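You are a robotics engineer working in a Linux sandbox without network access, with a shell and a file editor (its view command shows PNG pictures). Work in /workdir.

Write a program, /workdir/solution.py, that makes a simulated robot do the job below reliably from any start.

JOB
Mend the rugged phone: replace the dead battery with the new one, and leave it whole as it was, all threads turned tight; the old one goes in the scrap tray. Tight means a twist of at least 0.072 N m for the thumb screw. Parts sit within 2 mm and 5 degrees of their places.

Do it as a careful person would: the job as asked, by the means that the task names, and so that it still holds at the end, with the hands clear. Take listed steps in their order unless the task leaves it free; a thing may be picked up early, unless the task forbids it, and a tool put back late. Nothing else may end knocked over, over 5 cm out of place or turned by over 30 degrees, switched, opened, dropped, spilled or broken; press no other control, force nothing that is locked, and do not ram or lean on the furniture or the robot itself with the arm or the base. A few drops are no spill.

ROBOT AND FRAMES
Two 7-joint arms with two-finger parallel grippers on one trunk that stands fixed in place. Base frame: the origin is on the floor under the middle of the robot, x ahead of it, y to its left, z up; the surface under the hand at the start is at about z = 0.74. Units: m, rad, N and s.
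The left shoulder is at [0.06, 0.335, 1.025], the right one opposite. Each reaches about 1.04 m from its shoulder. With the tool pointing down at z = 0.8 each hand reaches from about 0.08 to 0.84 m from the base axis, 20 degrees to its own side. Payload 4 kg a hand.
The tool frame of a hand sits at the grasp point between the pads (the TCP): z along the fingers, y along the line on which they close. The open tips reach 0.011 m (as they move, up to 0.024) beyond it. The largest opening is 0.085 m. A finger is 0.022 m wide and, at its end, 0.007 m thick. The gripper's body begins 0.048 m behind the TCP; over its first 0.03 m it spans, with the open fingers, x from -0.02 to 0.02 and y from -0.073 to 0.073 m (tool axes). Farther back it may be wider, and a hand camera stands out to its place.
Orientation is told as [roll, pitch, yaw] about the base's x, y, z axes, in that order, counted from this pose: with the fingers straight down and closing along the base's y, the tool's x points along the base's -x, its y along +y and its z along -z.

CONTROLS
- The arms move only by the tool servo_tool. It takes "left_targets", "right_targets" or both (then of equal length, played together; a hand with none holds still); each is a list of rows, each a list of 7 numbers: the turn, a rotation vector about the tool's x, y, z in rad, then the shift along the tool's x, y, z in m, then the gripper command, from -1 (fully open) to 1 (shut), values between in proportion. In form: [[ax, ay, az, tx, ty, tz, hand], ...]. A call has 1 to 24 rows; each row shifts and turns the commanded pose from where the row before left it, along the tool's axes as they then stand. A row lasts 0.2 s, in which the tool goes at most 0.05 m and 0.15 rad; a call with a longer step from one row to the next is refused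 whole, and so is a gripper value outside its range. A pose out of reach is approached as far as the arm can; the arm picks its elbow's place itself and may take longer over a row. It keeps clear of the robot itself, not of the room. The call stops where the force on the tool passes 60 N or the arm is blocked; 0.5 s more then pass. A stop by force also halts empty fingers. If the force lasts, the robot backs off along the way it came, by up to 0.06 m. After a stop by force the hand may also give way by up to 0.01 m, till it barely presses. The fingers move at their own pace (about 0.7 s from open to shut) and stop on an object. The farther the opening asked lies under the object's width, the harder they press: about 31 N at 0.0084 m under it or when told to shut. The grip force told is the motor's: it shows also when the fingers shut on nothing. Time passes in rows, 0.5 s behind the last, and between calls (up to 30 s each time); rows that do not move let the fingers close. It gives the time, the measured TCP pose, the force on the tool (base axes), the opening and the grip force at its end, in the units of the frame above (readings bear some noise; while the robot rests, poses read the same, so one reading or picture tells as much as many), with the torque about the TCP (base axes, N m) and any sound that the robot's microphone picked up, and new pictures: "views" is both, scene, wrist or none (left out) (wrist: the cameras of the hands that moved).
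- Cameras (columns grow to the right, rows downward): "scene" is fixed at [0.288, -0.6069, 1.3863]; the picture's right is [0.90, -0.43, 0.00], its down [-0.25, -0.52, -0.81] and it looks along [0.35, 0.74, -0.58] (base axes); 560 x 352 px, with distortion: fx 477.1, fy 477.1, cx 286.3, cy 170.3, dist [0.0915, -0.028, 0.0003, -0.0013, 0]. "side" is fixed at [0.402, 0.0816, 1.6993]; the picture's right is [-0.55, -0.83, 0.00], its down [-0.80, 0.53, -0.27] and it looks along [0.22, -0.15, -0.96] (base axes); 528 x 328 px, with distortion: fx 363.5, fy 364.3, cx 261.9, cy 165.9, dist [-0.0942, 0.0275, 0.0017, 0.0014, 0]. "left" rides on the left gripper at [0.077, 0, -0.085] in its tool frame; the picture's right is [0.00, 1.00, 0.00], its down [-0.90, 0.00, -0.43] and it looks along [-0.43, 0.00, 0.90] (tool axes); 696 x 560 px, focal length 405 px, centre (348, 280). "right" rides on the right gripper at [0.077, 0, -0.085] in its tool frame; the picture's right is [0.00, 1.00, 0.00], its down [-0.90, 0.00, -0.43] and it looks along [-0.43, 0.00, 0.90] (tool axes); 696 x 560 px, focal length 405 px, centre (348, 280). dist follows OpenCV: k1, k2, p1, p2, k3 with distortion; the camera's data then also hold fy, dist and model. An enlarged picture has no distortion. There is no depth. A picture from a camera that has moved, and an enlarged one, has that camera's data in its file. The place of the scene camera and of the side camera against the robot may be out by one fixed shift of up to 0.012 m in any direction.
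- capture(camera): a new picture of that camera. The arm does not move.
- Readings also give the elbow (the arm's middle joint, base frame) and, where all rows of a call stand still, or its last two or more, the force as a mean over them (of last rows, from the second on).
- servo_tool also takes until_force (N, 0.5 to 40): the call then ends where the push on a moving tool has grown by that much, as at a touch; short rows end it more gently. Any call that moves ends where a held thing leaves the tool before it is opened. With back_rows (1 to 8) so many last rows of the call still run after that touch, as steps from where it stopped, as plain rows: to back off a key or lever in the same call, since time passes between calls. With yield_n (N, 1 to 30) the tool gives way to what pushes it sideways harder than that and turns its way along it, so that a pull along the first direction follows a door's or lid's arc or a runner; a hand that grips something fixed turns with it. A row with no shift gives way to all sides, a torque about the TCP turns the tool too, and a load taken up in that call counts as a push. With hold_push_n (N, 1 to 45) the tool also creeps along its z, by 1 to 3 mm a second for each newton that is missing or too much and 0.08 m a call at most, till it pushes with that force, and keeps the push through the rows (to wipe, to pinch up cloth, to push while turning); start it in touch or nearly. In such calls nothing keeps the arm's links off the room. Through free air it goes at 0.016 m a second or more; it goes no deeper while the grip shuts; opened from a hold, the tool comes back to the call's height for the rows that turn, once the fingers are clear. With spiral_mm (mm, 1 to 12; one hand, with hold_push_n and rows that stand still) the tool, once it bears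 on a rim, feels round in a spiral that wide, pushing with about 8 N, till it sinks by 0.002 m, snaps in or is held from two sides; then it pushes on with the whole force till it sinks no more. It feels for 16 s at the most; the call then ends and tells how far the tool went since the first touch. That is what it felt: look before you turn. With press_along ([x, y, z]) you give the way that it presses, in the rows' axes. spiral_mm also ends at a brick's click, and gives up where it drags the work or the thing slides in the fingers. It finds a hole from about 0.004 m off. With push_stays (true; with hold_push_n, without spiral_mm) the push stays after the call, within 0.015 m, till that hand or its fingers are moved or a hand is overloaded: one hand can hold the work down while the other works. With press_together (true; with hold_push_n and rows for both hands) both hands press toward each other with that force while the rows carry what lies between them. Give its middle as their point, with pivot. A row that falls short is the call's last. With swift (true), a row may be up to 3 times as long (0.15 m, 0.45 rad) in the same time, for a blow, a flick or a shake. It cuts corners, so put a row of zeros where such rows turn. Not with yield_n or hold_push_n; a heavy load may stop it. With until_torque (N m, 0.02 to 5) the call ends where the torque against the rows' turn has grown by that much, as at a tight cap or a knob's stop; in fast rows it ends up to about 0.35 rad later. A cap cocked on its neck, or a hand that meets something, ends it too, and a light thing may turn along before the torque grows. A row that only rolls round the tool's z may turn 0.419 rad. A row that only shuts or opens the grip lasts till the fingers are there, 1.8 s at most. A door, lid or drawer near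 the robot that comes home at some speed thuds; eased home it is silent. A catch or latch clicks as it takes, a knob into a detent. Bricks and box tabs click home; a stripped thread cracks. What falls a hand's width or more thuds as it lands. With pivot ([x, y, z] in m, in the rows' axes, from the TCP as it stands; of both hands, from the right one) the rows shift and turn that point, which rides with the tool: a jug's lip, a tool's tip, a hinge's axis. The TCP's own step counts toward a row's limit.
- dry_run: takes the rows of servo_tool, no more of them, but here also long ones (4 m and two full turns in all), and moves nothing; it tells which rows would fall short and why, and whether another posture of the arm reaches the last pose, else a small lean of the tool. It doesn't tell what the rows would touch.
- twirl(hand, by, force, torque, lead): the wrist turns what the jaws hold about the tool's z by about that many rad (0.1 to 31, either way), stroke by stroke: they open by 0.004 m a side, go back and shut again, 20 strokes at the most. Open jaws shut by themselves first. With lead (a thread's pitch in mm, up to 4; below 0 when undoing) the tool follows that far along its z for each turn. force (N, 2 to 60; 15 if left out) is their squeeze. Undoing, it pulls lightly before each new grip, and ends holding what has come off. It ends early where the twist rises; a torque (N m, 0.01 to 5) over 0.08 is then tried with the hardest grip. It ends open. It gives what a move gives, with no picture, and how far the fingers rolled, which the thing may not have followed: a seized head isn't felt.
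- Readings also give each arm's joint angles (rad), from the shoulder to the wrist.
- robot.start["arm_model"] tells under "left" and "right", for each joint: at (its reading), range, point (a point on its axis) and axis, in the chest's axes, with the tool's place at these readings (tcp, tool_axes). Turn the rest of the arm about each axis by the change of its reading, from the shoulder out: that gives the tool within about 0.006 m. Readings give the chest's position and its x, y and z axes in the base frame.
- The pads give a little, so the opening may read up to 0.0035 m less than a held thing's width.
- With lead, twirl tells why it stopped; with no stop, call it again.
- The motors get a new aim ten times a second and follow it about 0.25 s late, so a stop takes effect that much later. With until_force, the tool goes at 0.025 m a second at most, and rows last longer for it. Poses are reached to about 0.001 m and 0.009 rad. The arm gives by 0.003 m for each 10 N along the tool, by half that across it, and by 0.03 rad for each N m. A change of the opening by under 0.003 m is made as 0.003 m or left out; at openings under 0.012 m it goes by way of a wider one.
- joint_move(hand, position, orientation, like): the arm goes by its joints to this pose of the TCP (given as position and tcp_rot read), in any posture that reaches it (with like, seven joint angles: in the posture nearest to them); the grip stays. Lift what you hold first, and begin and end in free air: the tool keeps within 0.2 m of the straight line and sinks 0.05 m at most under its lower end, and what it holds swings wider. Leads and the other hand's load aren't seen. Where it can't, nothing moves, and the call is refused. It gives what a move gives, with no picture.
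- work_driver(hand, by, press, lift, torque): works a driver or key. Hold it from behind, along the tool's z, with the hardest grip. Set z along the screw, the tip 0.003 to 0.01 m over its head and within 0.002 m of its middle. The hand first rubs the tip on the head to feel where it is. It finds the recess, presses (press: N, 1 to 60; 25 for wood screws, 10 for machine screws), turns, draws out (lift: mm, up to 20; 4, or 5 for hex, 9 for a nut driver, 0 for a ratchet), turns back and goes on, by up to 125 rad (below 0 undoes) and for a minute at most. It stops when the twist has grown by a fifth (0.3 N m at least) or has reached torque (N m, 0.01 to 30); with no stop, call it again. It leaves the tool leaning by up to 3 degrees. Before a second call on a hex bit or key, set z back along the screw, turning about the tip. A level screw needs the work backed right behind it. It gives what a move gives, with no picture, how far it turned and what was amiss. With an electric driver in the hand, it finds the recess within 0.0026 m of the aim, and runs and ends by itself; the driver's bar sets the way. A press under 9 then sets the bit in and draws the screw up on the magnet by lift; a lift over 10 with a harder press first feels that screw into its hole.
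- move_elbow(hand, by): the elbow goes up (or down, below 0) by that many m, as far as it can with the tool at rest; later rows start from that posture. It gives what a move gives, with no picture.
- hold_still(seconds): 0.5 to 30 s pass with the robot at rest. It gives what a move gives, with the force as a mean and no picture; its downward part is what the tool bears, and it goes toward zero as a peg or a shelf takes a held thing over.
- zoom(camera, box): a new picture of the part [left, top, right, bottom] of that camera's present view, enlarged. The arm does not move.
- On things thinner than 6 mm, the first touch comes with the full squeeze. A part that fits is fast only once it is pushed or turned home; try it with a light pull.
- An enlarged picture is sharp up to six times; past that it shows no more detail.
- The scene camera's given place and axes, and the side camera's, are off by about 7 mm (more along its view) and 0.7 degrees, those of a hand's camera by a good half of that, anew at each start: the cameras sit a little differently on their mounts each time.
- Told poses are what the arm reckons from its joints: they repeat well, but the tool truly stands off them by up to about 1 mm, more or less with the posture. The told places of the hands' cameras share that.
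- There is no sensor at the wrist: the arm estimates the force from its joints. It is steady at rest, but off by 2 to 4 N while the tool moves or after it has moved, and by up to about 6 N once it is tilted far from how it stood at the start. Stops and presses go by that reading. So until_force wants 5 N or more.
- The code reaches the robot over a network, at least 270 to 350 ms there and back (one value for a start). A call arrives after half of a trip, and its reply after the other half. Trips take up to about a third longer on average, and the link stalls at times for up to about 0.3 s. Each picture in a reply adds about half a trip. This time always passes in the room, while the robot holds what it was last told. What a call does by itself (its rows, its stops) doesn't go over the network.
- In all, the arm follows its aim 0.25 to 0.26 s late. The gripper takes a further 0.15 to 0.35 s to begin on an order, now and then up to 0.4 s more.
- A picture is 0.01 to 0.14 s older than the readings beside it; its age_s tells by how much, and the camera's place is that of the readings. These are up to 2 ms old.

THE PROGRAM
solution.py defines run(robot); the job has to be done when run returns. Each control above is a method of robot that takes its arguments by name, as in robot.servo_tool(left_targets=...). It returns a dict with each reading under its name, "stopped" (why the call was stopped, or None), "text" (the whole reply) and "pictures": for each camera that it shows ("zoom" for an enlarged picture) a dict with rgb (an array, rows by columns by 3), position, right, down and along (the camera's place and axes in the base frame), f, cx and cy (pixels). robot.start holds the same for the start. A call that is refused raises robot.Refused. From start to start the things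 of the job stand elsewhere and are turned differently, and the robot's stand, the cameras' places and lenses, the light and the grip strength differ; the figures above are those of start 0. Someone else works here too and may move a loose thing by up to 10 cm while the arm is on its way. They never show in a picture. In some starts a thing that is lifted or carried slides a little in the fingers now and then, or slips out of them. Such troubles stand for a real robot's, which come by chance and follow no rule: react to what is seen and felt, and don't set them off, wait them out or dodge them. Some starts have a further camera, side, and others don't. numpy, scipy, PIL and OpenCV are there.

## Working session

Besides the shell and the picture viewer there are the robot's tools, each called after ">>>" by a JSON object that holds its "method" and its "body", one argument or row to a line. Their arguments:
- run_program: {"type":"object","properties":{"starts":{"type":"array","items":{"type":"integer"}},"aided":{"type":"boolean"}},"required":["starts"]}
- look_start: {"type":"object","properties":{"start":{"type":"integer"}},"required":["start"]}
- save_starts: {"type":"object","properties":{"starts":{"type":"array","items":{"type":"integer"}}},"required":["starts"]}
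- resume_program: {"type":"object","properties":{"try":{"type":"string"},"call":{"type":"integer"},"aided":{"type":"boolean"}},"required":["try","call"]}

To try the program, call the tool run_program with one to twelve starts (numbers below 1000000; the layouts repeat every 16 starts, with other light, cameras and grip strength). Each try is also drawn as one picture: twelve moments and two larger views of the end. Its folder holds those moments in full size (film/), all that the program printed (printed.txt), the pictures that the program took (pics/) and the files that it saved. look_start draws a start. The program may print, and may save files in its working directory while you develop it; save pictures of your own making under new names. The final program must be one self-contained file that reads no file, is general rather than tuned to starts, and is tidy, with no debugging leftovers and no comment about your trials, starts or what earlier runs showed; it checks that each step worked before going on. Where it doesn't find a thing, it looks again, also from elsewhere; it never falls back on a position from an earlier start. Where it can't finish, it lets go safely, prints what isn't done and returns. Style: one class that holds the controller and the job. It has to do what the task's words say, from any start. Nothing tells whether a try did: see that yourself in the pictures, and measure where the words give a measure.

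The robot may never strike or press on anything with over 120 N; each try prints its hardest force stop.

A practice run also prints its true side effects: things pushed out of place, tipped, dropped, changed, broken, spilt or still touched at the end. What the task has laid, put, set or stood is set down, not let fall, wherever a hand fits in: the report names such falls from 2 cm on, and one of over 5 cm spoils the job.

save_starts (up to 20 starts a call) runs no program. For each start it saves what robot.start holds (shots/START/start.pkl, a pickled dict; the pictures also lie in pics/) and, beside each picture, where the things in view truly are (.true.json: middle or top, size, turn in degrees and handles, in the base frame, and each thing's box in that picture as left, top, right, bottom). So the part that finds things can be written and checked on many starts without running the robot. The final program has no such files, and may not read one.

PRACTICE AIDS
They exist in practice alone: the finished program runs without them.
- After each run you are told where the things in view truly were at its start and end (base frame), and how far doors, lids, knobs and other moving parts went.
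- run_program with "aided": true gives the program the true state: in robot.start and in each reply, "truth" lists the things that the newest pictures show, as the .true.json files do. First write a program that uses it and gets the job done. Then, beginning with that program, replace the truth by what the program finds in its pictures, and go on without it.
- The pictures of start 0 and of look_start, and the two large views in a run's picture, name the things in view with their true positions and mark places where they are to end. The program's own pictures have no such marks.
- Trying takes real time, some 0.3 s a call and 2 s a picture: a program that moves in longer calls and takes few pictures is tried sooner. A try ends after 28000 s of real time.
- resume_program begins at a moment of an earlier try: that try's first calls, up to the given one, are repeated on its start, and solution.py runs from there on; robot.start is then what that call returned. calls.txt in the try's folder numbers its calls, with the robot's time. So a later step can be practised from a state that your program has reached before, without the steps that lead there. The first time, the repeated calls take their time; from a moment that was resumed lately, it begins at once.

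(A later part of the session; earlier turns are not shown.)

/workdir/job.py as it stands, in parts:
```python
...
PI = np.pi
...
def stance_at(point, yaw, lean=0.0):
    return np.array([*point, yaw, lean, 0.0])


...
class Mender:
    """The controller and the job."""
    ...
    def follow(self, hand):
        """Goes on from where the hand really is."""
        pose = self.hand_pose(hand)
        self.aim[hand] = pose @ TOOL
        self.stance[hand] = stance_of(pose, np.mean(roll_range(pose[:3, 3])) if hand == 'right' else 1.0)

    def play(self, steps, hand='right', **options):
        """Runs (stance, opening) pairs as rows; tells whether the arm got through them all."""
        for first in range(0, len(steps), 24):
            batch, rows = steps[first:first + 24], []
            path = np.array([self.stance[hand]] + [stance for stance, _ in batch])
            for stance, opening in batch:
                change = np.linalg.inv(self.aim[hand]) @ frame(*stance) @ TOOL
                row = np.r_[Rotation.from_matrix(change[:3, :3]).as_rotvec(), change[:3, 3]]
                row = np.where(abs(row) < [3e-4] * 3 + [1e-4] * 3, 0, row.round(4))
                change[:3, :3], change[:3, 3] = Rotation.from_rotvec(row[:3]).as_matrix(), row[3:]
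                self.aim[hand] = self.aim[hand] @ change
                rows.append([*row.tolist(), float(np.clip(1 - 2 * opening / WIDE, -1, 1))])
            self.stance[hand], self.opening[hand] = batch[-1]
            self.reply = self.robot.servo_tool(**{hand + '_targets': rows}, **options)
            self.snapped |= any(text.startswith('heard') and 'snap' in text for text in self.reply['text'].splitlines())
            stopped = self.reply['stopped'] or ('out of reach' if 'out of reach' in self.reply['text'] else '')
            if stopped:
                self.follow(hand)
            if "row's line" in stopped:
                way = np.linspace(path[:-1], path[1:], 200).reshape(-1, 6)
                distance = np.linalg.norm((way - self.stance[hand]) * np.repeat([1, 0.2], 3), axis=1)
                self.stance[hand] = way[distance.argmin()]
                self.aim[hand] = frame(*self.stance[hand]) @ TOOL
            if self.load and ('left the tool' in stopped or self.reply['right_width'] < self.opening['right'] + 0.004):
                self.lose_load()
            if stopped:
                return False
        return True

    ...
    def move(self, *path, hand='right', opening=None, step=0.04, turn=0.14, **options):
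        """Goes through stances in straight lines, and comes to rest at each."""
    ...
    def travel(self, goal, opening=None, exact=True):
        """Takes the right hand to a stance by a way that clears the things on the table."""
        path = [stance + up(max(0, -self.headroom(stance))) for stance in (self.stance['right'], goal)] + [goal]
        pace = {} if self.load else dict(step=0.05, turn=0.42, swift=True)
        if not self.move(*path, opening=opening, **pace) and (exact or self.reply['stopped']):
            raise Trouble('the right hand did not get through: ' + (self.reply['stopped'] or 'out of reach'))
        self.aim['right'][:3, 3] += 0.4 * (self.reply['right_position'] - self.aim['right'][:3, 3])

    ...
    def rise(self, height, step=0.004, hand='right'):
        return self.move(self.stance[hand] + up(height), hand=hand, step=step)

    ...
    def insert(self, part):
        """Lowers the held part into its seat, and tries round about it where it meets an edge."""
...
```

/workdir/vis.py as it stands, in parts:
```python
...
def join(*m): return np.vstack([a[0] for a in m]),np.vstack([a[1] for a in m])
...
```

>>> {"method": "run_program", "body": {
  "starts": [244,245,246,247,1000,1001,1002,1003,1004,1005,1008,1010]
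}}

```text
start 244: the program ran to its end; ended at 1162 s after 470 calls; force stops 0; side effects: none; picture: runs/088_start244/film.png
truly, at the start (base frame, m): new battery middle [0.747, -0.286, 0.747], turned -65.0 degrees; back cover middle [0.719, -0.07, 0.769], turned -90.0 degrees; thumb screw middle [0.66, -0.07, 0.775], turned -90.0 degrees; thumb screw middle [0.778, -0.07, 0.775], turned -90.0 degrees; fix scrap top [0.718, 0.12, 0.744], turned -90.0 degrees; scrap tray middle [0.718, 0.12, 0.755], turned -90.0 degrees; rugged phone middle [0.728, -0.07, 0.762], turned -90.0 degrees
truly, at the end (base frame, m): new battery middle [0.711, -0.069, 0.76], turned -90.0 degrees; back cover middle [0.719, -0.069, 0.769], turned -90.0 degrees; thumb screw middle [0.66, -0.069, 0.775], turned 0.0 degrees; thumb screw middle [0.778, -0.07, 0.775], turned -8.0 degrees; dead battery middle [0.728, 0.125, 0.747], turned -145.0 degrees; fix scrap top [0.718, 0.12, 0.744], turned -90.0 degrees; rugged phone middle [0.728, -0.07, 0.762], turned -90.0 degrees
Trouble: the cover slipped out of the fingers.
Trouble: the new battery slipped out of the fingers.
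The phone is mended.

start 245: the program ran to its end; ended at 966 s after 351 calls; force stops 0; side effects: none; picture: runs/088_start245/film.png
truly, at the start (base frame, m): new battery middle [0.652, -0.176, 0.747], turned -78.0 degrees; back cover middle [0.619, -0.02, 0.769], turned -90.0 degrees; thumb screw middle [0.56, -0.02, 0.775], turned -90.0 degrees; thumb screw middle [0.678, -0.02, 0.775], turned -90.0 degrees; fix scrap top [0.618, 0.17, 0.744], turned -90.0 degrees; scrap tray middle [0.618, 0.17, 0.755], turned -90.0 degrees; rugged phone middle [0.628, -0.02, 0.762], turned -90.0 degrees
truly, at the end (base frame, m): new battery middle [0.611, -0.02, 0.76], turned -90.0 degrees; back cover middle [0.619, -0.019, 0.769], turned -90.0 degrees; thumb screw middle [0.56, -0.02, 0.775], turned -7.0 degrees; thumb screw middle [0.678, -0.019, 0.775], turned -9.0 degrees; dead battery middle [0.623, 0.174, 0.747], turned -138.0 degrees; fix scrap top [0.618, 0.17, 0.744], turned -90.0 degrees; rugged phone middle [0.628, -0.02, 0.762], turned -90.0 degrees; scrap tray middle [0.618, 0.17, 0.755], turned -90.0 degrees
The phone is mended.

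start 246: the program ran to its end; ended at 951 s after 357 calls; force stops 0; side effects: none; picture: runs/088_start246/film.png
truly, at the start (base frame, m): new battery middle [0.654, -0.189, 0.747], turned -86.0 degrees; back cover middle [0.619, -0.02, 0.769], turned -90.0 degrees; thumb screw middle [0.56, -0.02, 0.775], turned -90.0 degrees; thumb screw middle [0.678, -0.02, 0.775], turned -90.0 degrees; fix scrap top [0.618, 0.17, 0.744], turned -90.0 degrees; scrap tray middle [0.618, 0.17, 0.755], turned -90.0 degrees; rugged phone middle [0.628, -0.02, 0.762], turned -90.0 degrees
truly, at the end (base frame, m): new battery middle [0.611, -0.02, 0.76], turned -90.0 degrees; back cover middle [0.619, -0.019, 0.769], turned -90.0 degrees; thumb screw middle [0.56, -0.02, 0.775], turned -13.0 degrees; thumb screw middle [0.678, -0.02, 0.775], turned -1.0 degrees; dead battery middle [0.623, 0.173, 0.747], turned -138.0 degrees; fix scrap top [0.618, 0.17, 0.744], turned -90.0 degrees; rugged phone middle [0.628, -0.02, 0.762], turned -90.0 degrees; scrap tray middle [0.618, 0.17, 0.755], turned -90.0 degrees
The phone is mended.

start 247: the program ran to its end; ended at 1275 s after 529 calls; force stops 0; side effects: none; picture: runs/088_start247/film.png
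truly, at the start (base frame, m): new battery middle [0.595, -0.185, 0.753], turned -121.0 degrees; back cover middle [0.619, -0.02, 0.769], turned -90.0 degrees; thumb screw middle [0.56, -0.02, 0.775], turned -90.0 degrees; thumb screw middle [0.678, -0.02, 0.775], turned -90.0 degrees; fix scrap top [0.618, 0.17, 0.744], turned -90.0 degrees; scrap tray middle [0.618, 0.17, 0.755], turned -90.0 degrees; rugged phone middle [0.628, -0.02, 0.762], turned -90.0 degrees
truly, at the end (base frame, m): new battery middle [0.612, -0.02, 0.76], turned -90.0 degrees; back cover middle [0.619, -0.02, 0.769], turned -90.0 degrees; thumb screw middle [0.56, -0.019, 0.775], turned -178.0 degrees; thumb screw middle [0.678, -0.02, 0.775], turned 174.0 degrees; dead battery middle [0.625, 0.171, 0.747], turned -138.0 degrees; fix scrap top [0.618, 0.17, 0.744], turned -90.0 degrees; rugged phone middle [0.628, -0.02, 0.762], turned -90.0 degrees; scrap tray middle [0.618, 0.17, 0.755], turned -90.0 degrees
Trouble: the cover slipped out of the fingers.
Trouble: a screw still held the cover.
Trouble: the cover slipped out of the fingers.
Trouble: the bracket did not go into its place.
Trouble: the bracket has slid in the fingers.
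The phone is mended.

start 1000: the program ran to its end; ended at 1027 s after 409 calls; force stops 0; side effects: none; picture: runs/088_start1000/film.png
truly, at the start (base frame, m): new battery middle [0.589, -0.229, 0.753], turned -102.0 degrees; back cover middle [0.619, -0.07, 0.769], turned -90.0 degrees; thumb screw middle [0.56, -0.07, 0.775], turned -90.0 degrees; thumb screw middle [0.678, -0.07, 0.775], turned -90.0 degrees; fix scrap top [0.618, 0.12, 0.744], turned -90.0 degrees; scrap tray middle [0.618, 0.12, 0.755], turned -90.0 degrees; rugged phone middle [0.628, -0.07, 0.762], turned -90.0 degrees
truly, at the end (base frame, m): new battery middle [0.611, -0.07, 0.76], turned -90.0 degrees; back cover middle [0.619, -0.069, 0.769], turned -90.0 degrees; thumb screw middle [0.56, -0.069, 0.775], turned 0.0 degrees; thumb screw middle [0.678, -0.07, 0.775], turned 10.0 degrees; dead battery middle [0.625, 0.121, 0.747], turned -90.0 degrees; fix scrap top [0.618, 0.12, 0.744], turned -90.0 degrees; rugged phone middle [0.628, -0.07, 0.762], turned -90.0 degrees; scrap tray middle [0.618, 0.12, 0.755], turned -90.0 degrees
Trouble: the connector has slid in the fingers.
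The phone is mended.

start 1001: the program ran to its end; ended at 1072 s after 408 calls; force stops 0; side effects: none; picture: runs/088_start1001/film.png
truly, at the start (base frame, m): new battery middle [0.627, -0.174, 0.747], turned -84.0 degrees; back cover middle [0.619, 0.03, 0.769], turned -90.0 degrees; thumb screw middle [0.56, 0.03, 0.775], turned -90.0 degrees; thumb screw middle [0.678, 0.03, 0.775], turned -90.0 degrees; fix scrap top [0.618, 0.22, 0.744], turned -90.0 degrees; scrap tray middle [0.618, 0.22, 0.755], turned -90.0 degrees; rugged phone middle [0.628, 0.03, 0.762], turned -90.0 degrees; leaflet middle [0.868, -0.071, 0.873], turned -89.0 degrees
truly, at the end (base frame, m): new battery middle [0.61, 0.03, 0.76], turned -90.0 degrees; back cover middle [0.618, 0.03, 0.769], turned -90.0 degrees; thumb screw middle [0.559, 0.03, 0.775], turned -8.0 degrees; thumb screw middle [0.677, 0.03, 0.775], turned -15.0 degrees; dead battery middle [0.627, 0.224, 0.747], turned -135.0 degrees; fix scrap top [0.618, 0.22, 0.744], turned -90.0 degrees; rugged phone middle [0.627, 0.03, 0.762], turned -90.0 degrees; scrap tray middle [0.618, 0.22, 0.755], turned -90.0 degrees
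The phone is mended.

start 1002: the program ran to its end; ended at 989 s after 367 calls; force stops 0; side effects: none; picture: runs/088_start1002/film.png
truly, at the start (base frame, m): new battery middle [0.635, -0.201, 0.747], turned -87.0 degrees; back cover middle [0.619, -0.02, 0.769], turned -90.0 degrees; thumb screw middle [0.56, -0.02, 0.775], turned -90.0 degrees; thumb screw middle [0.678, -0.02, 0.775], turned -90.0 degrees; fix scrap top [0.618, 0.17, 0.744], turned -90.0 degrees; scrap tray middle [0.618, 0.17, 0.755], turned -90.0 degrees; rugged phone middle [0.628, -0.02, 0.762], turned -90.0 degrees
truly, at the end (base frame, m): new battery middle [0.611, -0.02, 0.76], turned -91.0 degrees; back cover middle [0.619, -0.019, 0.769], turned -91.0 degrees; thumb screw middle [0.56, -0.019, 0.775], turned -4.0 degrees; thumb screw middle [0.678, -0.02, 0.775], turned 2.0 degrees; dead battery middle [0.623, 0.171, 0.747], turned -138.0 degrees; fix scrap top [0.618, 0.17, 0.744], turned -90.0 degrees; rugged phone middle [0.628, -0.02, 0.762], turned -90.0 degrees; scrap tray middle [0.618, 0.17, 0.755], turned -90.0 degrees
The phone is mended.

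start 1003: the program ran to its end; ended at 1180 s after 460 calls; force stops 0; side effects: none; picture: runs/088_start1003/film.png
truly, at the start (base frame, m): new battery middle [0.767, -0.274, 0.747], turned -122.0 degrees; back cover middle [0.719, -0.07, 0.769], turned -90.0 degrees; thumb screw middle [0.66, -0.07, 0.775], turned -90.0 degrees; thumb screw middle [0.778, -0.07, 0.775], turned -90.0 degrees; fix scrap top [0.718, 0.12, 0.744], turned -90.0 degrees; scrap tray middle [0.718, 0.12, 0.755], turned -90.0 degrees; rugged phone middle [0.728, -0.07, 0.762], turned -90.0 degrees
truly, at the end (base frame, m): new battery middle [0.712, -0.07, 0.76], turned -91.0 degrees; back cover middle [0.72, -0.069, 0.769], turned -90.0 degrees; thumb screw middle [0.66, -0.069, 0.775], turned -12.0 degrees; thumb screw middle [0.778, -0.07, 0.775], turned -12.0 degrees; dead battery middle [0.726, 0.12, 0.747], turned -147.0 degrees; fix scrap top [0.718, 0.12, 0.744], turned -90.0 degrees; rugged phone middle [0.728, -0.07, 0.762], turned -91.0 degrees
Trouble: the cover slipped out of the fingers.
The phone is mended.

start 1004: the program ran to its end; ended at 914 s after 348 calls; force stops 0; side effects: none; picture: runs/088_start1004/film.png
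truly, at the start (base frame, m): new battery middle [0.638, -0.173, 0.747], turned -113.0 degrees; back cover middle [0.619, -0.02, 0.769], turned -90.0 degrees; thumb screw middle [0.56, -0.02, 0.775], turned -90.0 degrees; thumb screw middle [0.678, -0.02, 0.775], turned -90.0 degrees; fix scrap top [0.618, 0.17, 0.744], turned -90.0 degrees; rugged phone middle [0.628, -0.02, 0.762], turned -90.0 degrees; scrap tray middle [0.618, 0.17, 0.755], turned -90.0 degrees; leaflet middle [0.863, -0.026, 0.873], turned -86.0 degrees
truly, at the end (base frame, m): new battery middle [0.61, -0.02, 0.76], turned -90.0 degrees; back cover middle [0.618, -0.021, 0.769], turned -90.0 degrees; thumb screw middle [0.559, -0.02, 0.775], turned 2.0 degrees; thumb screw middle [0.677, -0.02, 0.775], turned -11.0 degrees; dead battery middle [0.624, 0.169, 0.747], turned -138.0 degrees; fix scrap top [0.618, 0.17, 0.744], turned -90.0 degrees; rugged phone middle [0.627, -0.02, 0.762], turned -90.0 degrees; scrap tray middle [0.618, 0.17, 0.755], turned -90.0 degrees
The phone is mended.

start 1005: the program ran to its end; ended at 1074 s after 414 calls; force stops 0; side effects: none; picture: runs/088_start1005/film.png
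truly, at the start (base frame, m): new battery middle [0.677, -0.19, 0.747], turned -76.0 degrees; back cover middle [0.669, -0.02, 0.769], turned -90.0 degrees; thumb screw middle [0.61, -0.02, 0.775], turned -90.0 degrees; thumb screw middle [0.728, -0.02, 0.775], turned -90.0 degrees; fix scrap top [0.668, 0.17, 0.744], turned -90.0 degrees; scrap tray middle [0.668, 0.17, 0.755], turned -90.0 degrees; rugged phone middle [0.678, -0.02, 0.762], turned -90.0 degrees
truly, at the end (base frame, m): new battery middle [0.662, -0.019, 0.76], turned -91.0 degrees; back cover middle [0.67, -0.019, 0.769], turned -90.0 degrees; thumb screw middle [0.61, -0.019, 0.775], turned -6.0 degrees; thumb screw middle [0.728, -0.02, 0.775], turned -18.0 degrees; dead battery middle [0.674, 0.171, 0.747], turned -141.0 degrees; fix scrap top [0.668, 0.17, 0.744], turned -90.0 degrees; rugged phone middle [0.678, -0.02, 0.762], turned -90.0 degrees; scrap tray middle [0.668, 0.17, 0.755], turned -90.0 degrees
The phone is mended.

start 1008: the program ran to its end; ended at 1058 s after 423 calls; force stops 0; side effects: none; picture: runs/088_start1008/film.png
truly, at the start (base frame, m): new battery middle [0.683, -0.166, 0.747], turned -86.0 degrees; back cover middle [0.669, -0.02, 0.769], turned -90.0 degrees; thumb screw middle [0.61, -0.02, 0.775], turned -90.0 degrees; thumb screw middle [0.728, -0.02, 0.775], turned -90.0 degrees; fix scrap top [0.516, -0.033, 0.744], turned -90.0 degrees; scrap tray middle [0.516, -0.033, 0.755], turned -90.0 degrees; rugged phone middle [0.678, -0.02, 0.762], turned -90.0 degrees
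truly, at the end (base frame, m): new battery middle [0.661, -0.02, 0.76], turned -90.0 degrees; back cover middle [0.669, -0.019, 0.769], turned -91.0 degrees; thumb screw middle [0.61, -0.019, 0.776], turned -9.0 degrees; thumb screw middle [0.728, -0.02, 0.775], turned -23.0 degrees; dead battery middle [0.523, -0.033, 0.747], turned -90.0 degrees; fix scrap top [0.516, -0.033, 0.744], turned -90.0 degrees; scrap tray middle [0.516, -0.033, 0.755], turned -90.0 degrees; rugged phone middle [0.678, -0.02, 0.762], turned -90.0 degrees
The phone is mended.

start 1010: the program ran to its end; ended at 1226 s after 464 calls; force stops 0; side effects: none; picture: runs/088_start1010/film.png
truly, at the start (base frame, m): new battery middle [0.735, -0.181, 0.747], turned -58.0 degrees; back cover middle [0.669, 0.03, 0.769], turned -90.0 degrees; thumb screw middle [0.61, 0.03, 0.775], turned -90.0 degrees; thumb screw middle [0.728, 0.03, 0.775], turned -90.0 degrees; fix scrap top [0.668, 0.22, 0.744], turned -90.0 degrees; scrap tray middle [0.668, 0.22, 0.755], turned -90.0 degrees; rugged phone middle [0.678, 0.03, 0.762], turned -90.0 degrees
truly, at the end (base frame, m): new battery middle [0.661, 0.03, 0.76], turned -90.0 degrees; back cover middle [0.67, 0.03, 0.769], turned -90.0 degrees; thumb screw middle [0.61, 0.03, 0.775], turned -18.0 degrees; thumb screw middle [0.728, 0.03, 0.775], turned 4.0 degrees; dead battery middle [0.678, 0.223, 0.747], turned -139.0 degrees; fix scrap top [0.668, 0.22, 0.744], turned -90.0 degrees; rugged phone middle [0.678, 0.03, 0.762], turned -90.0 degrees; scrap tray middle [0.668, 0.22, 0.755], turned -90.0 degrees
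The phone is mended.
```

```bash
cd /workdir; tail -42 runs/088_start1008/calls.txt | tr '\n' ';' | sed 's/servo_tool/s/g'; cat > solution.py <<'EOF'
import sys; sys.path.insert(0,'/workdir')
from job import *
def run(robot):
    m=Mender(robot)
    def screws():
        r=robot.capture(camera='right')
        return [(t['name'][:5],t['centre'],t['yaw'],t['tilt'],list(t.values())[5:6]) for t in r['truth'] if t['name'] in('thumb screw','back cover','rugged phone')]
    m.follow('right')
    m.travel(stance_at((0.6097,-0.019,0.80),-PI),0.03)
    print('before',screws())
    m.move(stance_at((0.6097,-0.019,0.7765),-PI),step=0.005)
    for tq in (0.072,0.09,0.16):
        m.reply=robot.twirl(hand='right',by=1.5,force=15,torque=tq,lead=0.7)
        txt=[l[:200] for l in m.reply['text'].split('\n') if not l.startswith(('left_','right_','chest','clock','right joints','left joints','stops so far'))]
        print(' ',tq,txt,screws())
    m.follow('right'); m.opening['right']=0.03; m.rise(0.06,0.02)
EOF
```

```text
382 933.9 s s;383 936.9 s s;384 941.5 s s;385 943.1 s s;386 947.4 s s;387 951.4 s s;388 953.0 s s;389 956.0 s s;390 957.8 s s;391 959.6 s s;392 962.4 s s;393 963.5 s s;394 964.9 s s;395 967.3 s s;396 969.6 s s;397 971.2 s s;398 973.7 s s;399 975.6 s s;400 980.2 s s;401 985.8 s s;402 987.3 s s;403 993.9 s s;404 999.5 s s;405 1000.9 s s;406 1008.0 s s;407 1013.8 s s;408 1015.2 s s;409 1019.0 s s;410 1021.9 s s;411 1024.2 s s;412 1027.5 s s;413 1029.7 s s;414 1031.3 s s;415 1033.6 s s;416 1035.4 s s;417 1040.1 s s;418 1045.4 s s;419 1046.8 s s;420 1049.6 s s;421 1051.4 s s;422 1052.6 s s;423 1057.4 s s;
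```

>>> {"method": "resume_program", "body": {
  "try": "088_start1008",
  "call": 423,
  "aided": true
}}

```text
start 1008: the program ran to its end; ended at 1102 s after 10 calls; force stops 0; side effects: none; picture: runs/089_start1008/film.png
truly, at the start (base frame, m): new battery middle [0.683, -0.166, 0.747], turned -86.0 degrees; back cover middle [0.669, -0.02, 0.769], turned -90.0 degrees; thumb screw middle [0.61, -0.02, 0.775], turned -90.0 degrees; thumb screw middle [0.728, -0.02, 0.775], turned -90.0 degrees; fix scrap top [0.516, -0.033, 0.744], turned -90.0 degrees; scrap tray middle [0.516, -0.033, 0.755], turned -90.0 degrees; rugged phone middle [0.678, -0.02, 0.762], turned -90.0 degrees
truly, at the end (base frame, m): new battery middle [0.661, -0.02, 0.76], turned -90.0 degrees; back cover middle [0.669, -0.019, 0.769], turned -91.0 degrees; thumb screw middle [0.61, -0.019, 0.775], turned 92.0 degrees; thumb screw middle [0.728, -0.02, 0.775], turned -23.0 degrees; dead battery middle [0.523, -0.033, 0.747], turned -90.0 degrees; fix scrap top [0.516, -0.033, 0.744], turned -90.0 degrees; rugged phone middle [0.678, -0.02, 0.762], turned -91.0 degrees; scrap tray middle [0.516, -0.033, 0.755], turned -90.0 degrees; leaflet middle [0.902, -0.044, 0.873], turned -85.0 degrees
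before [('back ', [0.669, -0.019, 0.769], -91.0, 0, [[0.764, 0.775]]), ('thumb', [0.61, -0.019, 0.776], -9.0, 0, [[0.767, 0.785]]), ('thumb', [0.728, -0.02, 0.775], -23.0, 0, [[0.766, 0.784]]), ('rugge', [0.678, -0.02, 0.762], -90.0, 0, [[0.752, 0.771]])]
  0.072 ['fingers rolled: 1.501', 'strokes: 2'] [('back ', [0.669, -0.019, 0.769], -91.0, 0, [[0.764, 0.775]]), ('thumb', [0.61, -0.019, 0.775], -96.0, 0, [[0.766, 0.784]]), ('thumb', [0.728, -0.02, 0.775], -23.0, 0, [[0.766, 0.784]]), ('rugge', [0.678, -0.02, 0.762], -90.0, 0, [[0.752, 0.771]])]
  0.09 ['fingers rolled: 1.501', 'strokes: 2'] [('back ', [0.669, -0.019, 0.769], -91.0, 0, [[0.764, 0.775]]), ('thumb', [0.61, -0.019, 0.775], 178.0, 0, [[0.766, 0.784]]), ('thumb', [0.728, -0.02, 0.775], -23.0, 0, [[0.766, 0.784]]), ('rugge', [0.678, -0.02, 0.762], -91.0, 0, [[0.752, 0.771]])]
  0.16 ['fingers rolled: 1.501', 'strokes: 2'] [('back ', [0.669, -0.019, 0.769], -91.0, 0, [[0.764, 0.775]]), ('thumb', [0.61, -0.019, 0.775], 92.0, 0, [[0.766, 0.784]]), ('thumb', [0.728, -0.02, 0.775], -23.0, 0, [[0.766, 0.784]]), ('rugge', [0.678, -0.02, 0.762], -91.0, 0, [[0.752, 0.771]])]
```

```bash
cd /workdir; cp job.py solution.py
```

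```text
(no output)
```

```bash
cd /workdir; python3 - <<'EOF'
import glob
for r in ('088_start1008','086_start240','088_start1004'):
    L=[l.split() for l in open(f'runs/{r}/calls.txt')]
    last=max(i for i,l in enumerate(L) if l[3]=='capture')
    t=[float(l[1]) for l in L[last:]]
    print(r,L[last][0],' '.join(f'{b-a:.1f}' for a,b in zip(t,t[1:])))
    caps=[i for i,l in enumerate(L) if l[3]=='capture']
    g=max(zip(caps,caps[1:]),key=lambda p:p[1]-p[0]); t=[float(l[1]) for l in L[g[0]:g[1]]]
    print('  undo',L[g[0]][0],' '.join(f'{b-a:.1f}' for a,b in zip(t,t[1:])))
EOF
sed -n '/STEP 13/,$p' runs/083_start42/log.txt | cut -c1-210; echo; grep -h -E "count_turns\(.*=|#### STEP (2|3|12|13) " runs/083_start{0,4,8,11,17,22,29,31,42}/log.txt | sed 's/.*count_turns(.*) = //; s/#### STEP \([0-9]*\).*/\nS\1/' | tr '\n' ' ' | sed 's/ S2 /\nS2 /g'
```

```text
088_start1008 327 2.1 2.0 1.6 2.4 1.8 2.9 4.0 1.8 4.1 4.2 1.8 4.7 4.0 1.4 4.4 4.1 1.8 5.0 4.0 1.5 4.1 3.8 1.5 4.9 3.8 1.9 4.9 3.8 1.3 4.7 3.8 1.5 4.9 3.8 1.4 4.7 3.9 1.4 4.2 3.9 1.4 4.2 3.8 1.9 4.2 3.8 1.8 4.4 3.4 2.5 2.7 2.2 1.6 2.3 1.8 3.0 4.6 1.6 4.3 4.0 1.6 3.0 1.8 1.8 2.8 1.1 1.4 2.4 2.3 1.6 2.5 1.9 4.6 5.6 1.5 6.6 5.6 1.4 7.1 5.8 1.4 3.8 2.9 2.3 3.3 2.2 1.6 2.3 1.8 4.7 5.3 1.4 2.8 1.8 1.2 4.8
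  undo 35 5.0 2.4 1.6 2.3 1.8 3.7 3.8 1.5 4.4 3.9 1.4 4.4 3.8 1.5 4.9 3.9 1.4 4.2 3.8 1.5 4.2 3.9 1.4 4.8 3.9 1.4 4.3 3.8 1.4 5.0 5.1 2.2 4.4 3.9 1.4 5.0 3.8 1.4 4.5 3.8 1.4 4.3 3.9 1.4 5.0 3.8 1.4 4.5 3.9 1.4 2.0 1.2 1.5 3.5 2.4 1.8 1.7 2.4 2.3 1.5 1.7 2.3 1.9 4.3 5.7 1.6 7.4 5.7 1.4 6.7 5.7 1.7 6.4 5.8 1.4 7.3 5.8 1.4 6.7 5.7 1.9 4.6 2.4 1.7 1.7 4.1
086_start240 324 2.1 2.4 1.6 2.4 1.8 2.6 4.0 1.4 5.0 4.1 2.2 4.1 4.0 1.4 4.7 4.7 2.2 4.8 4.2 1.4 4.2 4.0 1.6 4.1 3.9 1.3 4.8 3.8 1.4 4.7 4.6 2.2 4.7 3.9 1.4 4.1 3.8 1.6 5.6 3.8 2.4 4.7 3.8 1.4 4.4 3.8 1.4 4.4 3.8 1.4 4.9 3.9 1.4 2.2 1.6 1.5 2.6 2.4 1.7 2.2 1.8 3.0 3.8 1.4 4.8 3.8 1.5 4.4 3.9 1.4 2.4 1.7 1.5 3.0 1.1 1.4 2.4 2.3 1.7 2.5 1.8 4.4 5.8 1.4 6.6 5.9 1.4 6.5 5.6 1.5 7.0 5.6 1.4 7.4 5.6 2.2 6.9 5.7 1.6 2.7 1.2 1.8 3.3 2.3 1.7 2.4 1.8 4.3 5.6 1.4 2.9 2.0 1.4 3.1 1.1 1.5 4.1
  undo 35 5.0 2.5 1.6 2.4 1.8 3.3 3.6 1.4 4.0 3.6 1.4 4.9 3.6 2.2 4.1 3.6 1.4 4.7 3.6 1.6 4.8 3.6 1.4 4.7 3.6 1.4 4.8 3.9 1.4 4.9 3.9 2.2 4.4 3.8 1.4 4.4 3.9 1.4 4.8 3.9 1.4 4.5 3.8 1.4 4.5 3.8 1.4 4.2 4.0 1.4 3.6 2.6 1.2 3.5 2.5 1.6 2.4 2.4 1.5 2.4 1.8 4.4 5.6 1.4 6.5 5.6 1.5 6.4 5.6 1.4 6.6 5.7 1.4 6.6 5.5 1.4 7.3 5.7 1.3 4.5 2.3 1.7 4.2
088_start1004 276 2.2 2.3 1.7 2.4 1.9 4.3 6.5 1.4 7.1 6.3 1.5 7.5 6.1 1.5 7.0 6.1 1.5 7.5 6.1 1.4 5.0 3.7 1.4 3.6 2.3 1.7 2.5 1.9 4.2 5.7 1.8 2.7 2.6 1.4 3.2 1.1 1.7 2.6 2.5 1.7 2.3 1.9 4.4 5.7 1.4 6.3 5.7 1.5 7.0 5.4 1.5 6.9 5.5 1.6 7.0 5.5 1.5 2.5 1.7 1.4 3.3 2.1 1.7 2.4 1.8 4.1 5.0 1.5 3.0 1.1 1.6 4.0
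  undo 35 5.2 2.4 1.7 2.4 1.8 4.6 6.1 1.5 7.5 6.1 1.5 6.9 6.2 1.4 7.7 6.8 1.6 7.1 6.1 1.5 7.1 6.1 1.5 4.9 2.4 1.6 2.5 2.3 1.6 2.4 1.9 4.6 5.5 1.5 6.3 5.5 1.5 7.0 5.5 1.5 6.8 5.4 1.5 6.5 5.5 1.7 7.1 6.0 1.5 4.4 2.2 1.6 4.3
#### STEP 13 tighten the near screw 881.5
  >tighten_screw(-1)
  >count_turns(-1)
  >feel([ 0.5597 -0.0201  0.7872])
      [362] r9  t=884.5 p=[0.5598, -0.0207, 0.8181] e=[ 0.1 -0.6 -0.1] r=[-0.004, 0.003, -3.136] F=[1.2, 2.7, -0.4] Tz=-0.04 w=0.0 g=22.9   
      [363] r9 {'until_force': 6} t=886.8 p=[0.5594, -0.0201, 0.8111] e=[-0.3 -0.1  8.9] r=[-0.004, 0.004, -3.138] F=[-0.2, 1.3, 0.0] Tz=0.01 w=0.0 g=23.2  row 7 (right hand): FORCE; the commanded pose now lies
    touch([ 0.5597 -0.0201  0.7872]) = -0.0001
      [364] r4  t=888.5 p=[0.5599, -0.0203, 0.8213] e=[ 0.2 -0.2  0.2] r=[-0.004, 0.004, -3.138] F=[0.6, 2.6, -1.9] Tz=0.07 w=0.0 g=22.7   
    feel([ 0.5597 -0.0201  0.7872]) = 0.7871
    count_turns(-1) = 4.5715
  >run_screw(-1, -0.2000)
  >reach_screw(-1)
      [365] r7  t=890.8 p=[0.559, -0.0201, 0.8175] e=[-0.7 -0.   0.3] r=[0.0, 0.0, -2.393] F=[0.6, 0.3, 0.7] Tz=-0.02 w=0.0279 g=0.1   
      [366] r5 {'until_force': 8} t=892.6 p=[0.5597, -0.0198, 0.8029] e=[-0.   0.3 -0.3] r=[0.0, 0.0, -2.393] F=[0.0, 1.6, -0.3] Tz=-0.06 w=0.0279 g=0.1   
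  >turn_screw(-1, -0.2000)
      [367] r9  t=897.0 p=[0.5599, -0.0202, 0.8033] e=[ 0.2 -0.1  0.1] r=[0.005, 0.002, 0.405] F=[1.1, 3.3, -0.2] Tz=-0.13 w=0.0156 g=15.5   
      [368] r15  t=902.7 p=[0.5596, -0.0206, 0.8022] e=[-0.1 -0.5  0.6] r=[-0.002, 0.002, 1.096] F=[-0.2, -1.2, 2.1] Tz=0.01 w=0.0156 g=15.5   
      [369] r1  t=904.1 p=[0.5596, -0.0203, 0.8012] e=[-0.1 -0.2 -0.4] r=[-0.002, 0.002, 1.096] F=[-0.9, 1.6, -1.0] Tz=0.07 w=0.0286 g=0.1   
    turn_screw(-1, -0.2000) = True
  >turn_screw(-1, -0.2000)
      [370] r16  t=911.0 p=[0.5597, -0.0203, 0.8016] e=[-0.  -0.2 -1. ] r=[0.0, 0.0, 0.403] F=[-0.5, 1.4, -0.9] Tz=-0.12 w=0.0153 g=16.2   
      [371] r15  t=916.6 p=[0.5596, -0.0201, 0.8009] e=[-0.1 -0.  -0.1] r=[-0.002, -0.003, 1.098] F=[0.7, 0.3, 0.7] Tz=-0.43 w=0.0153 g=15.0   
      [372] r1  t=918.0 p=[0.5596, -0.0201, 0.801] e=[-0.1 -0.  -0. ] r=[0.0, -0.004, 1.1] F=[0.8, 0.9, 0.7] Tz=-0.44 w=0.0286 g=0.0   
    turn_screw(-1, -0.2000) = True
  >turn_screw(-1, -0.2000)
      [373] r16  t=925.0 p=[0.56, -0.0202, 0.8023] e=[ 0.3 -0.1  0.4] r=[0.002, -0.002, 0.405] F=[-0.2, 1.9, -0.5] Tz=0.06 w=0.0156 g=15.3   
      [374] r14  t=930.4 p=[0.5598, -0.0204, 0.8013] e=[ 0.1 -0.3 -0.1] r=[0.002, 0.002, 1.101] F=[0.9, 0.2, -1.4] Tz=-0.11 w=0.0153 g=17.9   
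      [375] r1  t=932.0 p=[0.5598, -0.0204, 0.8013] e=[ 0.1 -0.3 -0.1] r=[0.001, 0.0, 1.099] F=[0.9, 0.4, -1.0] Tz=-0.08 w=0.0279 g=0.1   
    turn_screw(-1, -0.2000) = True
  >turn_screw(-1, -0.2000)
      [376] r16  t=938.3 p=[0.5604, -0.0202, 0.8014] e=[ 0.7 -0.1 -0. ] r=[0.003, -0.005, 0.4] F=[2.1, 1.2, -1.3] Tz=-0.07 w=0.0156 g=15.3   
      [377] r14  t=943.9 p=[0.5604, -0.02, 0.8007] e=[ 0.7  0.1 -0. ] r=[-0.002, -0.004, 1.096] F=[0.9, 0.1, -0.5] Tz=-0.08 w=0.0156 g=17.4   
      [378] r1  t=945.3 p=[0.5604, -0.02, 0.8008] e=[0.7 0.1 0.1] r=[-0.002, -0.002, 1.098] F=[0.8, 0.5, -0.6] Tz=-0.06 w=0.0286 g=0.1   
    turn_screw(-1, -0.2000) = True
  >turn_screw(-1, -0.2000)
      [379] r16  t=952.5 p=[0.56, -0.0197, 0.8003] e=[ 0.3  0.4 -0.4] r=[0.004, 0.0, 0.407] F=[0.3, 1.1, -1.5] Tz=0.0 w=0.0153 g=16.0   
      [380] r14  t=957.9 p=[0.5595, -0.0201, 0.8002] e=[-0.2 -0.   0.1] r=[-0.002, 0.002, 1.1] F=[0.3, 1.3, 0.0] Tz=-0.02 w=0.0153 g=15.2   
      [381] r1  t=960.1 p=[0.5602, -0.0197, 0.8005] e=[0.5 0.4 0.4] r=[0.0, 0.002, 1.101] F=[1.1, 2.6, -0.7] Tz=-0.04 w=0.0286 g=0.0   
    turn_screw(-1, -0.2000) = True
  >turn_screw(-1, -0.2000)
      [382] r8  t=963.9 p=[0.5598, -0.0203, 0.7997] e=[ 0.1 -0.2 -0.4] r=[0.0, -0.007, -2.787] F=[-0.8, 2.6, -1.0] Tz=-0.2 w=0.0156 g=15.3   
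      [383] r6  t=966.4 p=[0.5596, -0.0195, 0.7995] e=[-0.1  0.6 -0.4] r=[-0.003, -0.002, 1.098] F=[2.3, 1.9, -0.3] Tz=-0.11 w=0.0156 g=15.4   
      [384] r1  t=967.8 p=[0.5599, -0.0205, 0.8003] e=[ 0.2 -0.4  0.4] r=[-0.003, -0.002, 1.1] F=[0.9, 3.1, -0.5] Tz=-0.11 w=0.0286 g=0.0   
    turn_screw(-1, -0.2000) = True
  >count_turns(-1)
  >feel([ 0.5597 -0.0201  0.7838])
      [385] r10  t=971.0 p=[0.5602, -0.021, 0.8144] e=[ 0.5 -0.9 -0.4] r=[-0.005, 0.001, -3.137] F=[1.4, 2.2, -0.9] Tz=-0.12 w=0.0 g=24.4   
      [386] r9 {'until_force': 6} t=973.4 p=[0.5598, -0.0194, 0.808] e=[0.1 0.7 9.2] r=[-0.005, 0.001, -3.137] F=[0.2, 2.0, -0.2] Tz=-0.04 w=0.0 g=24.4  row 8 (right hand): FORCE; the commanded pose now lies on
    touch([ 0.5597 -0.0201  0.7838]) = 0.0002
      [387] r4  t=975.0 p=[0.5594, -0.0202, 0.8177] e=[-0.3 -0.1 -0.3] r=[-0.005, 0.003, -3.137] F=[0.7, 1.4, -3.0] Tz=-0.12 w=0.0 g=24.6   
    feel([ 0.5597 -0.0201  0.7838]) = 0.7840
    count_turns(-1) = 0.1429
  >run_screw(-1, -0.8000)
  >reach_screw(-1)
      [388] r7  t=977.3 p=[0.5592, -0.0198, 0.8139] e=[-0.5  0.3 -0.2] r=[0.002, 0.002, -2.389] F=[1.4, 1.2, -1.9] Tz=-0.08 w=0.0279 g=0.0   
      [389] r5 {'until_force': 8} t=979.2 p=[0.5597, -0.0205, 0.7997] e=[ 0.  -0.4 -0.4] r=[0.002, 0.002, -2.389] F=[0.5, 1.1, -0.9] Tz=-0.09 w=0.0279 g=0.0   
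  >turn_screw(-1, -0.8000)
      [390] r9  t=983.5 p=[0.5597, -0.0204, 0.7996] e=[ 0.  -0.3 -0.5] r=[0.002, 0.0, 0.405] F=[-0.7, 1.2, -0.4] Tz=-0.22 w=0.0153 g=15.8   
      [391] r14  t=989.0 p=[0.5592, -0.02, 0.8001] e=[-0.5  0.1  0.6] r=[0.001, -0.002, 1.1] F=[-2.5, 0.1, 0.4] Tz=-0.05 w=0.0156 g=17.0   
      [392] r1  t=990.4 p=[0.5596, -0.0197, 0.7994] e=[-0.1  0.4 -0.1] r=[0.001, -0.002, 1.1] F=[0.1, 2.4, 0.3] Tz=0.01 w=0.0286 g=0.0   
    turn_screw(-1, -0.8000) = True
  >turn_screw(-1, -0.8000)
      [393] r3  t=992.9 p=[0.5597, -0.0194, 0.8006] e=[0.  0.7 0.6] r=[0.001, -0.007, 1.501] F=[0.3, 4.1, 2.1] Tz=-0.23 w=0.0156 g=17.5   
      [394] r1  t=994.0 p=[0.5588, -0.0214, 0.8007] e=[-0.9 -1.3  0.7] r=[0.0, 0.006, 1.105] F=[-3.3, -0.1, 4.1] Tz=-0.01 w=0.0156 g=18.2   
      [395] r1  t=995.8 p=[0.5588, -0.0215, 0.8006] e=[-0.9 -1.4  0.6] r=[0.0, 0.006, 1.105] F=[0.4, 1.7, -0.1] Tz=-0.1 w=0.0286 g=0.1   
    turn_screw(-1, -0.8000) = True
  >turn_screw(-1, -0.9597, 0.0090)
      [396] r5  t=998.3 p=[0.5601, -0.0203, 0.8006] e=[ 0.4 -0.2  0.6] r=[-0.003, -0.002, 2.297] F=[-0.5, 1.0, 1.3] Tz=-0.08 w=0.0153 g=16.7   
      [397] r3 {'until_torque': 0.1} t=999.4 p=[0.5604, -0.0208, 0.8002] e=[ 0.7 -0.7  0.3] r=[-0.004, -0.005, 2.232] F=[1.0, 1.4, -0.8] Tz=-0.1 w=0.0156 g=16.0  row 2 (right hand): the torque grew by the amoun
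      [398] r1  t=1000.8 p=[0.5603, -0.0204, 0.8002] e=[-0.1  0.4  0. ] r=[-0.004, -0.005, 2.232] F=[1.0, 2.6, -1.3] Tz=-0.08 w=0.0286 g=0.1   
    turn_screw(-1, -0.9597, 0.0090) = False
=== checkpoint 13 call 398 t=1000.8
  >clear_hands()
  >free_phone()
      [399] r11  t=1004.7 p=[0.3688, -0.0697, 1.0434] e=[-0.   0.2 -0.1] r=[0.003, -0.003, -1.569] F=[1.0, 2.4, 0.4] Tz=-0.07 w=0.0853 g=0.0   


S2 0.0000 5.6182  S3 0.0000 4.8567  S12 5.3198 0.6267  S13 -7.2861 -13.1432 -13.0004 -13.2861 -12.9999 -13.1430 -13.1429 -12.5718 
S2 0.0000 5.1911  S3 0.0000 4.8568  S12 4.8708 0.4422  S13 5.5710 0.5710 
S2 0.0000 4.9999  S3 0.0000 4.7147  S12 4.8575 0.2856  S13 5.2858 0.2861 
S2 0.0000 5.0199  S3 0.0000 5.2856  S12 4.7481 0.1699  S13 5.5713 0.1427 
S2 0.0000 4.7142  S3 0.0000 4.7138  S12 4.5709 0.1422  S13 4.8566 -0.1432 
S2 0.0000 5.2866  S3 0.0000 5.1429  S12 5.1427 -0.0001  S13 5.0001 -0.1428 
S2 0.0000 5.4161  S3 0.0000 4.8576  S12 5.1385 0.2937  S13 4.8569 0.0000 
S2 0.0000 4.8777  S3 0.0000 5.0001  S12 4.8294 -0.1841  S13 4.8572 -0.1421 
S2 0.0000 4.7146  S3 0.0000 4.8569  S12 4.8574 -0.4279  S13 4.5715 0.1429 
```

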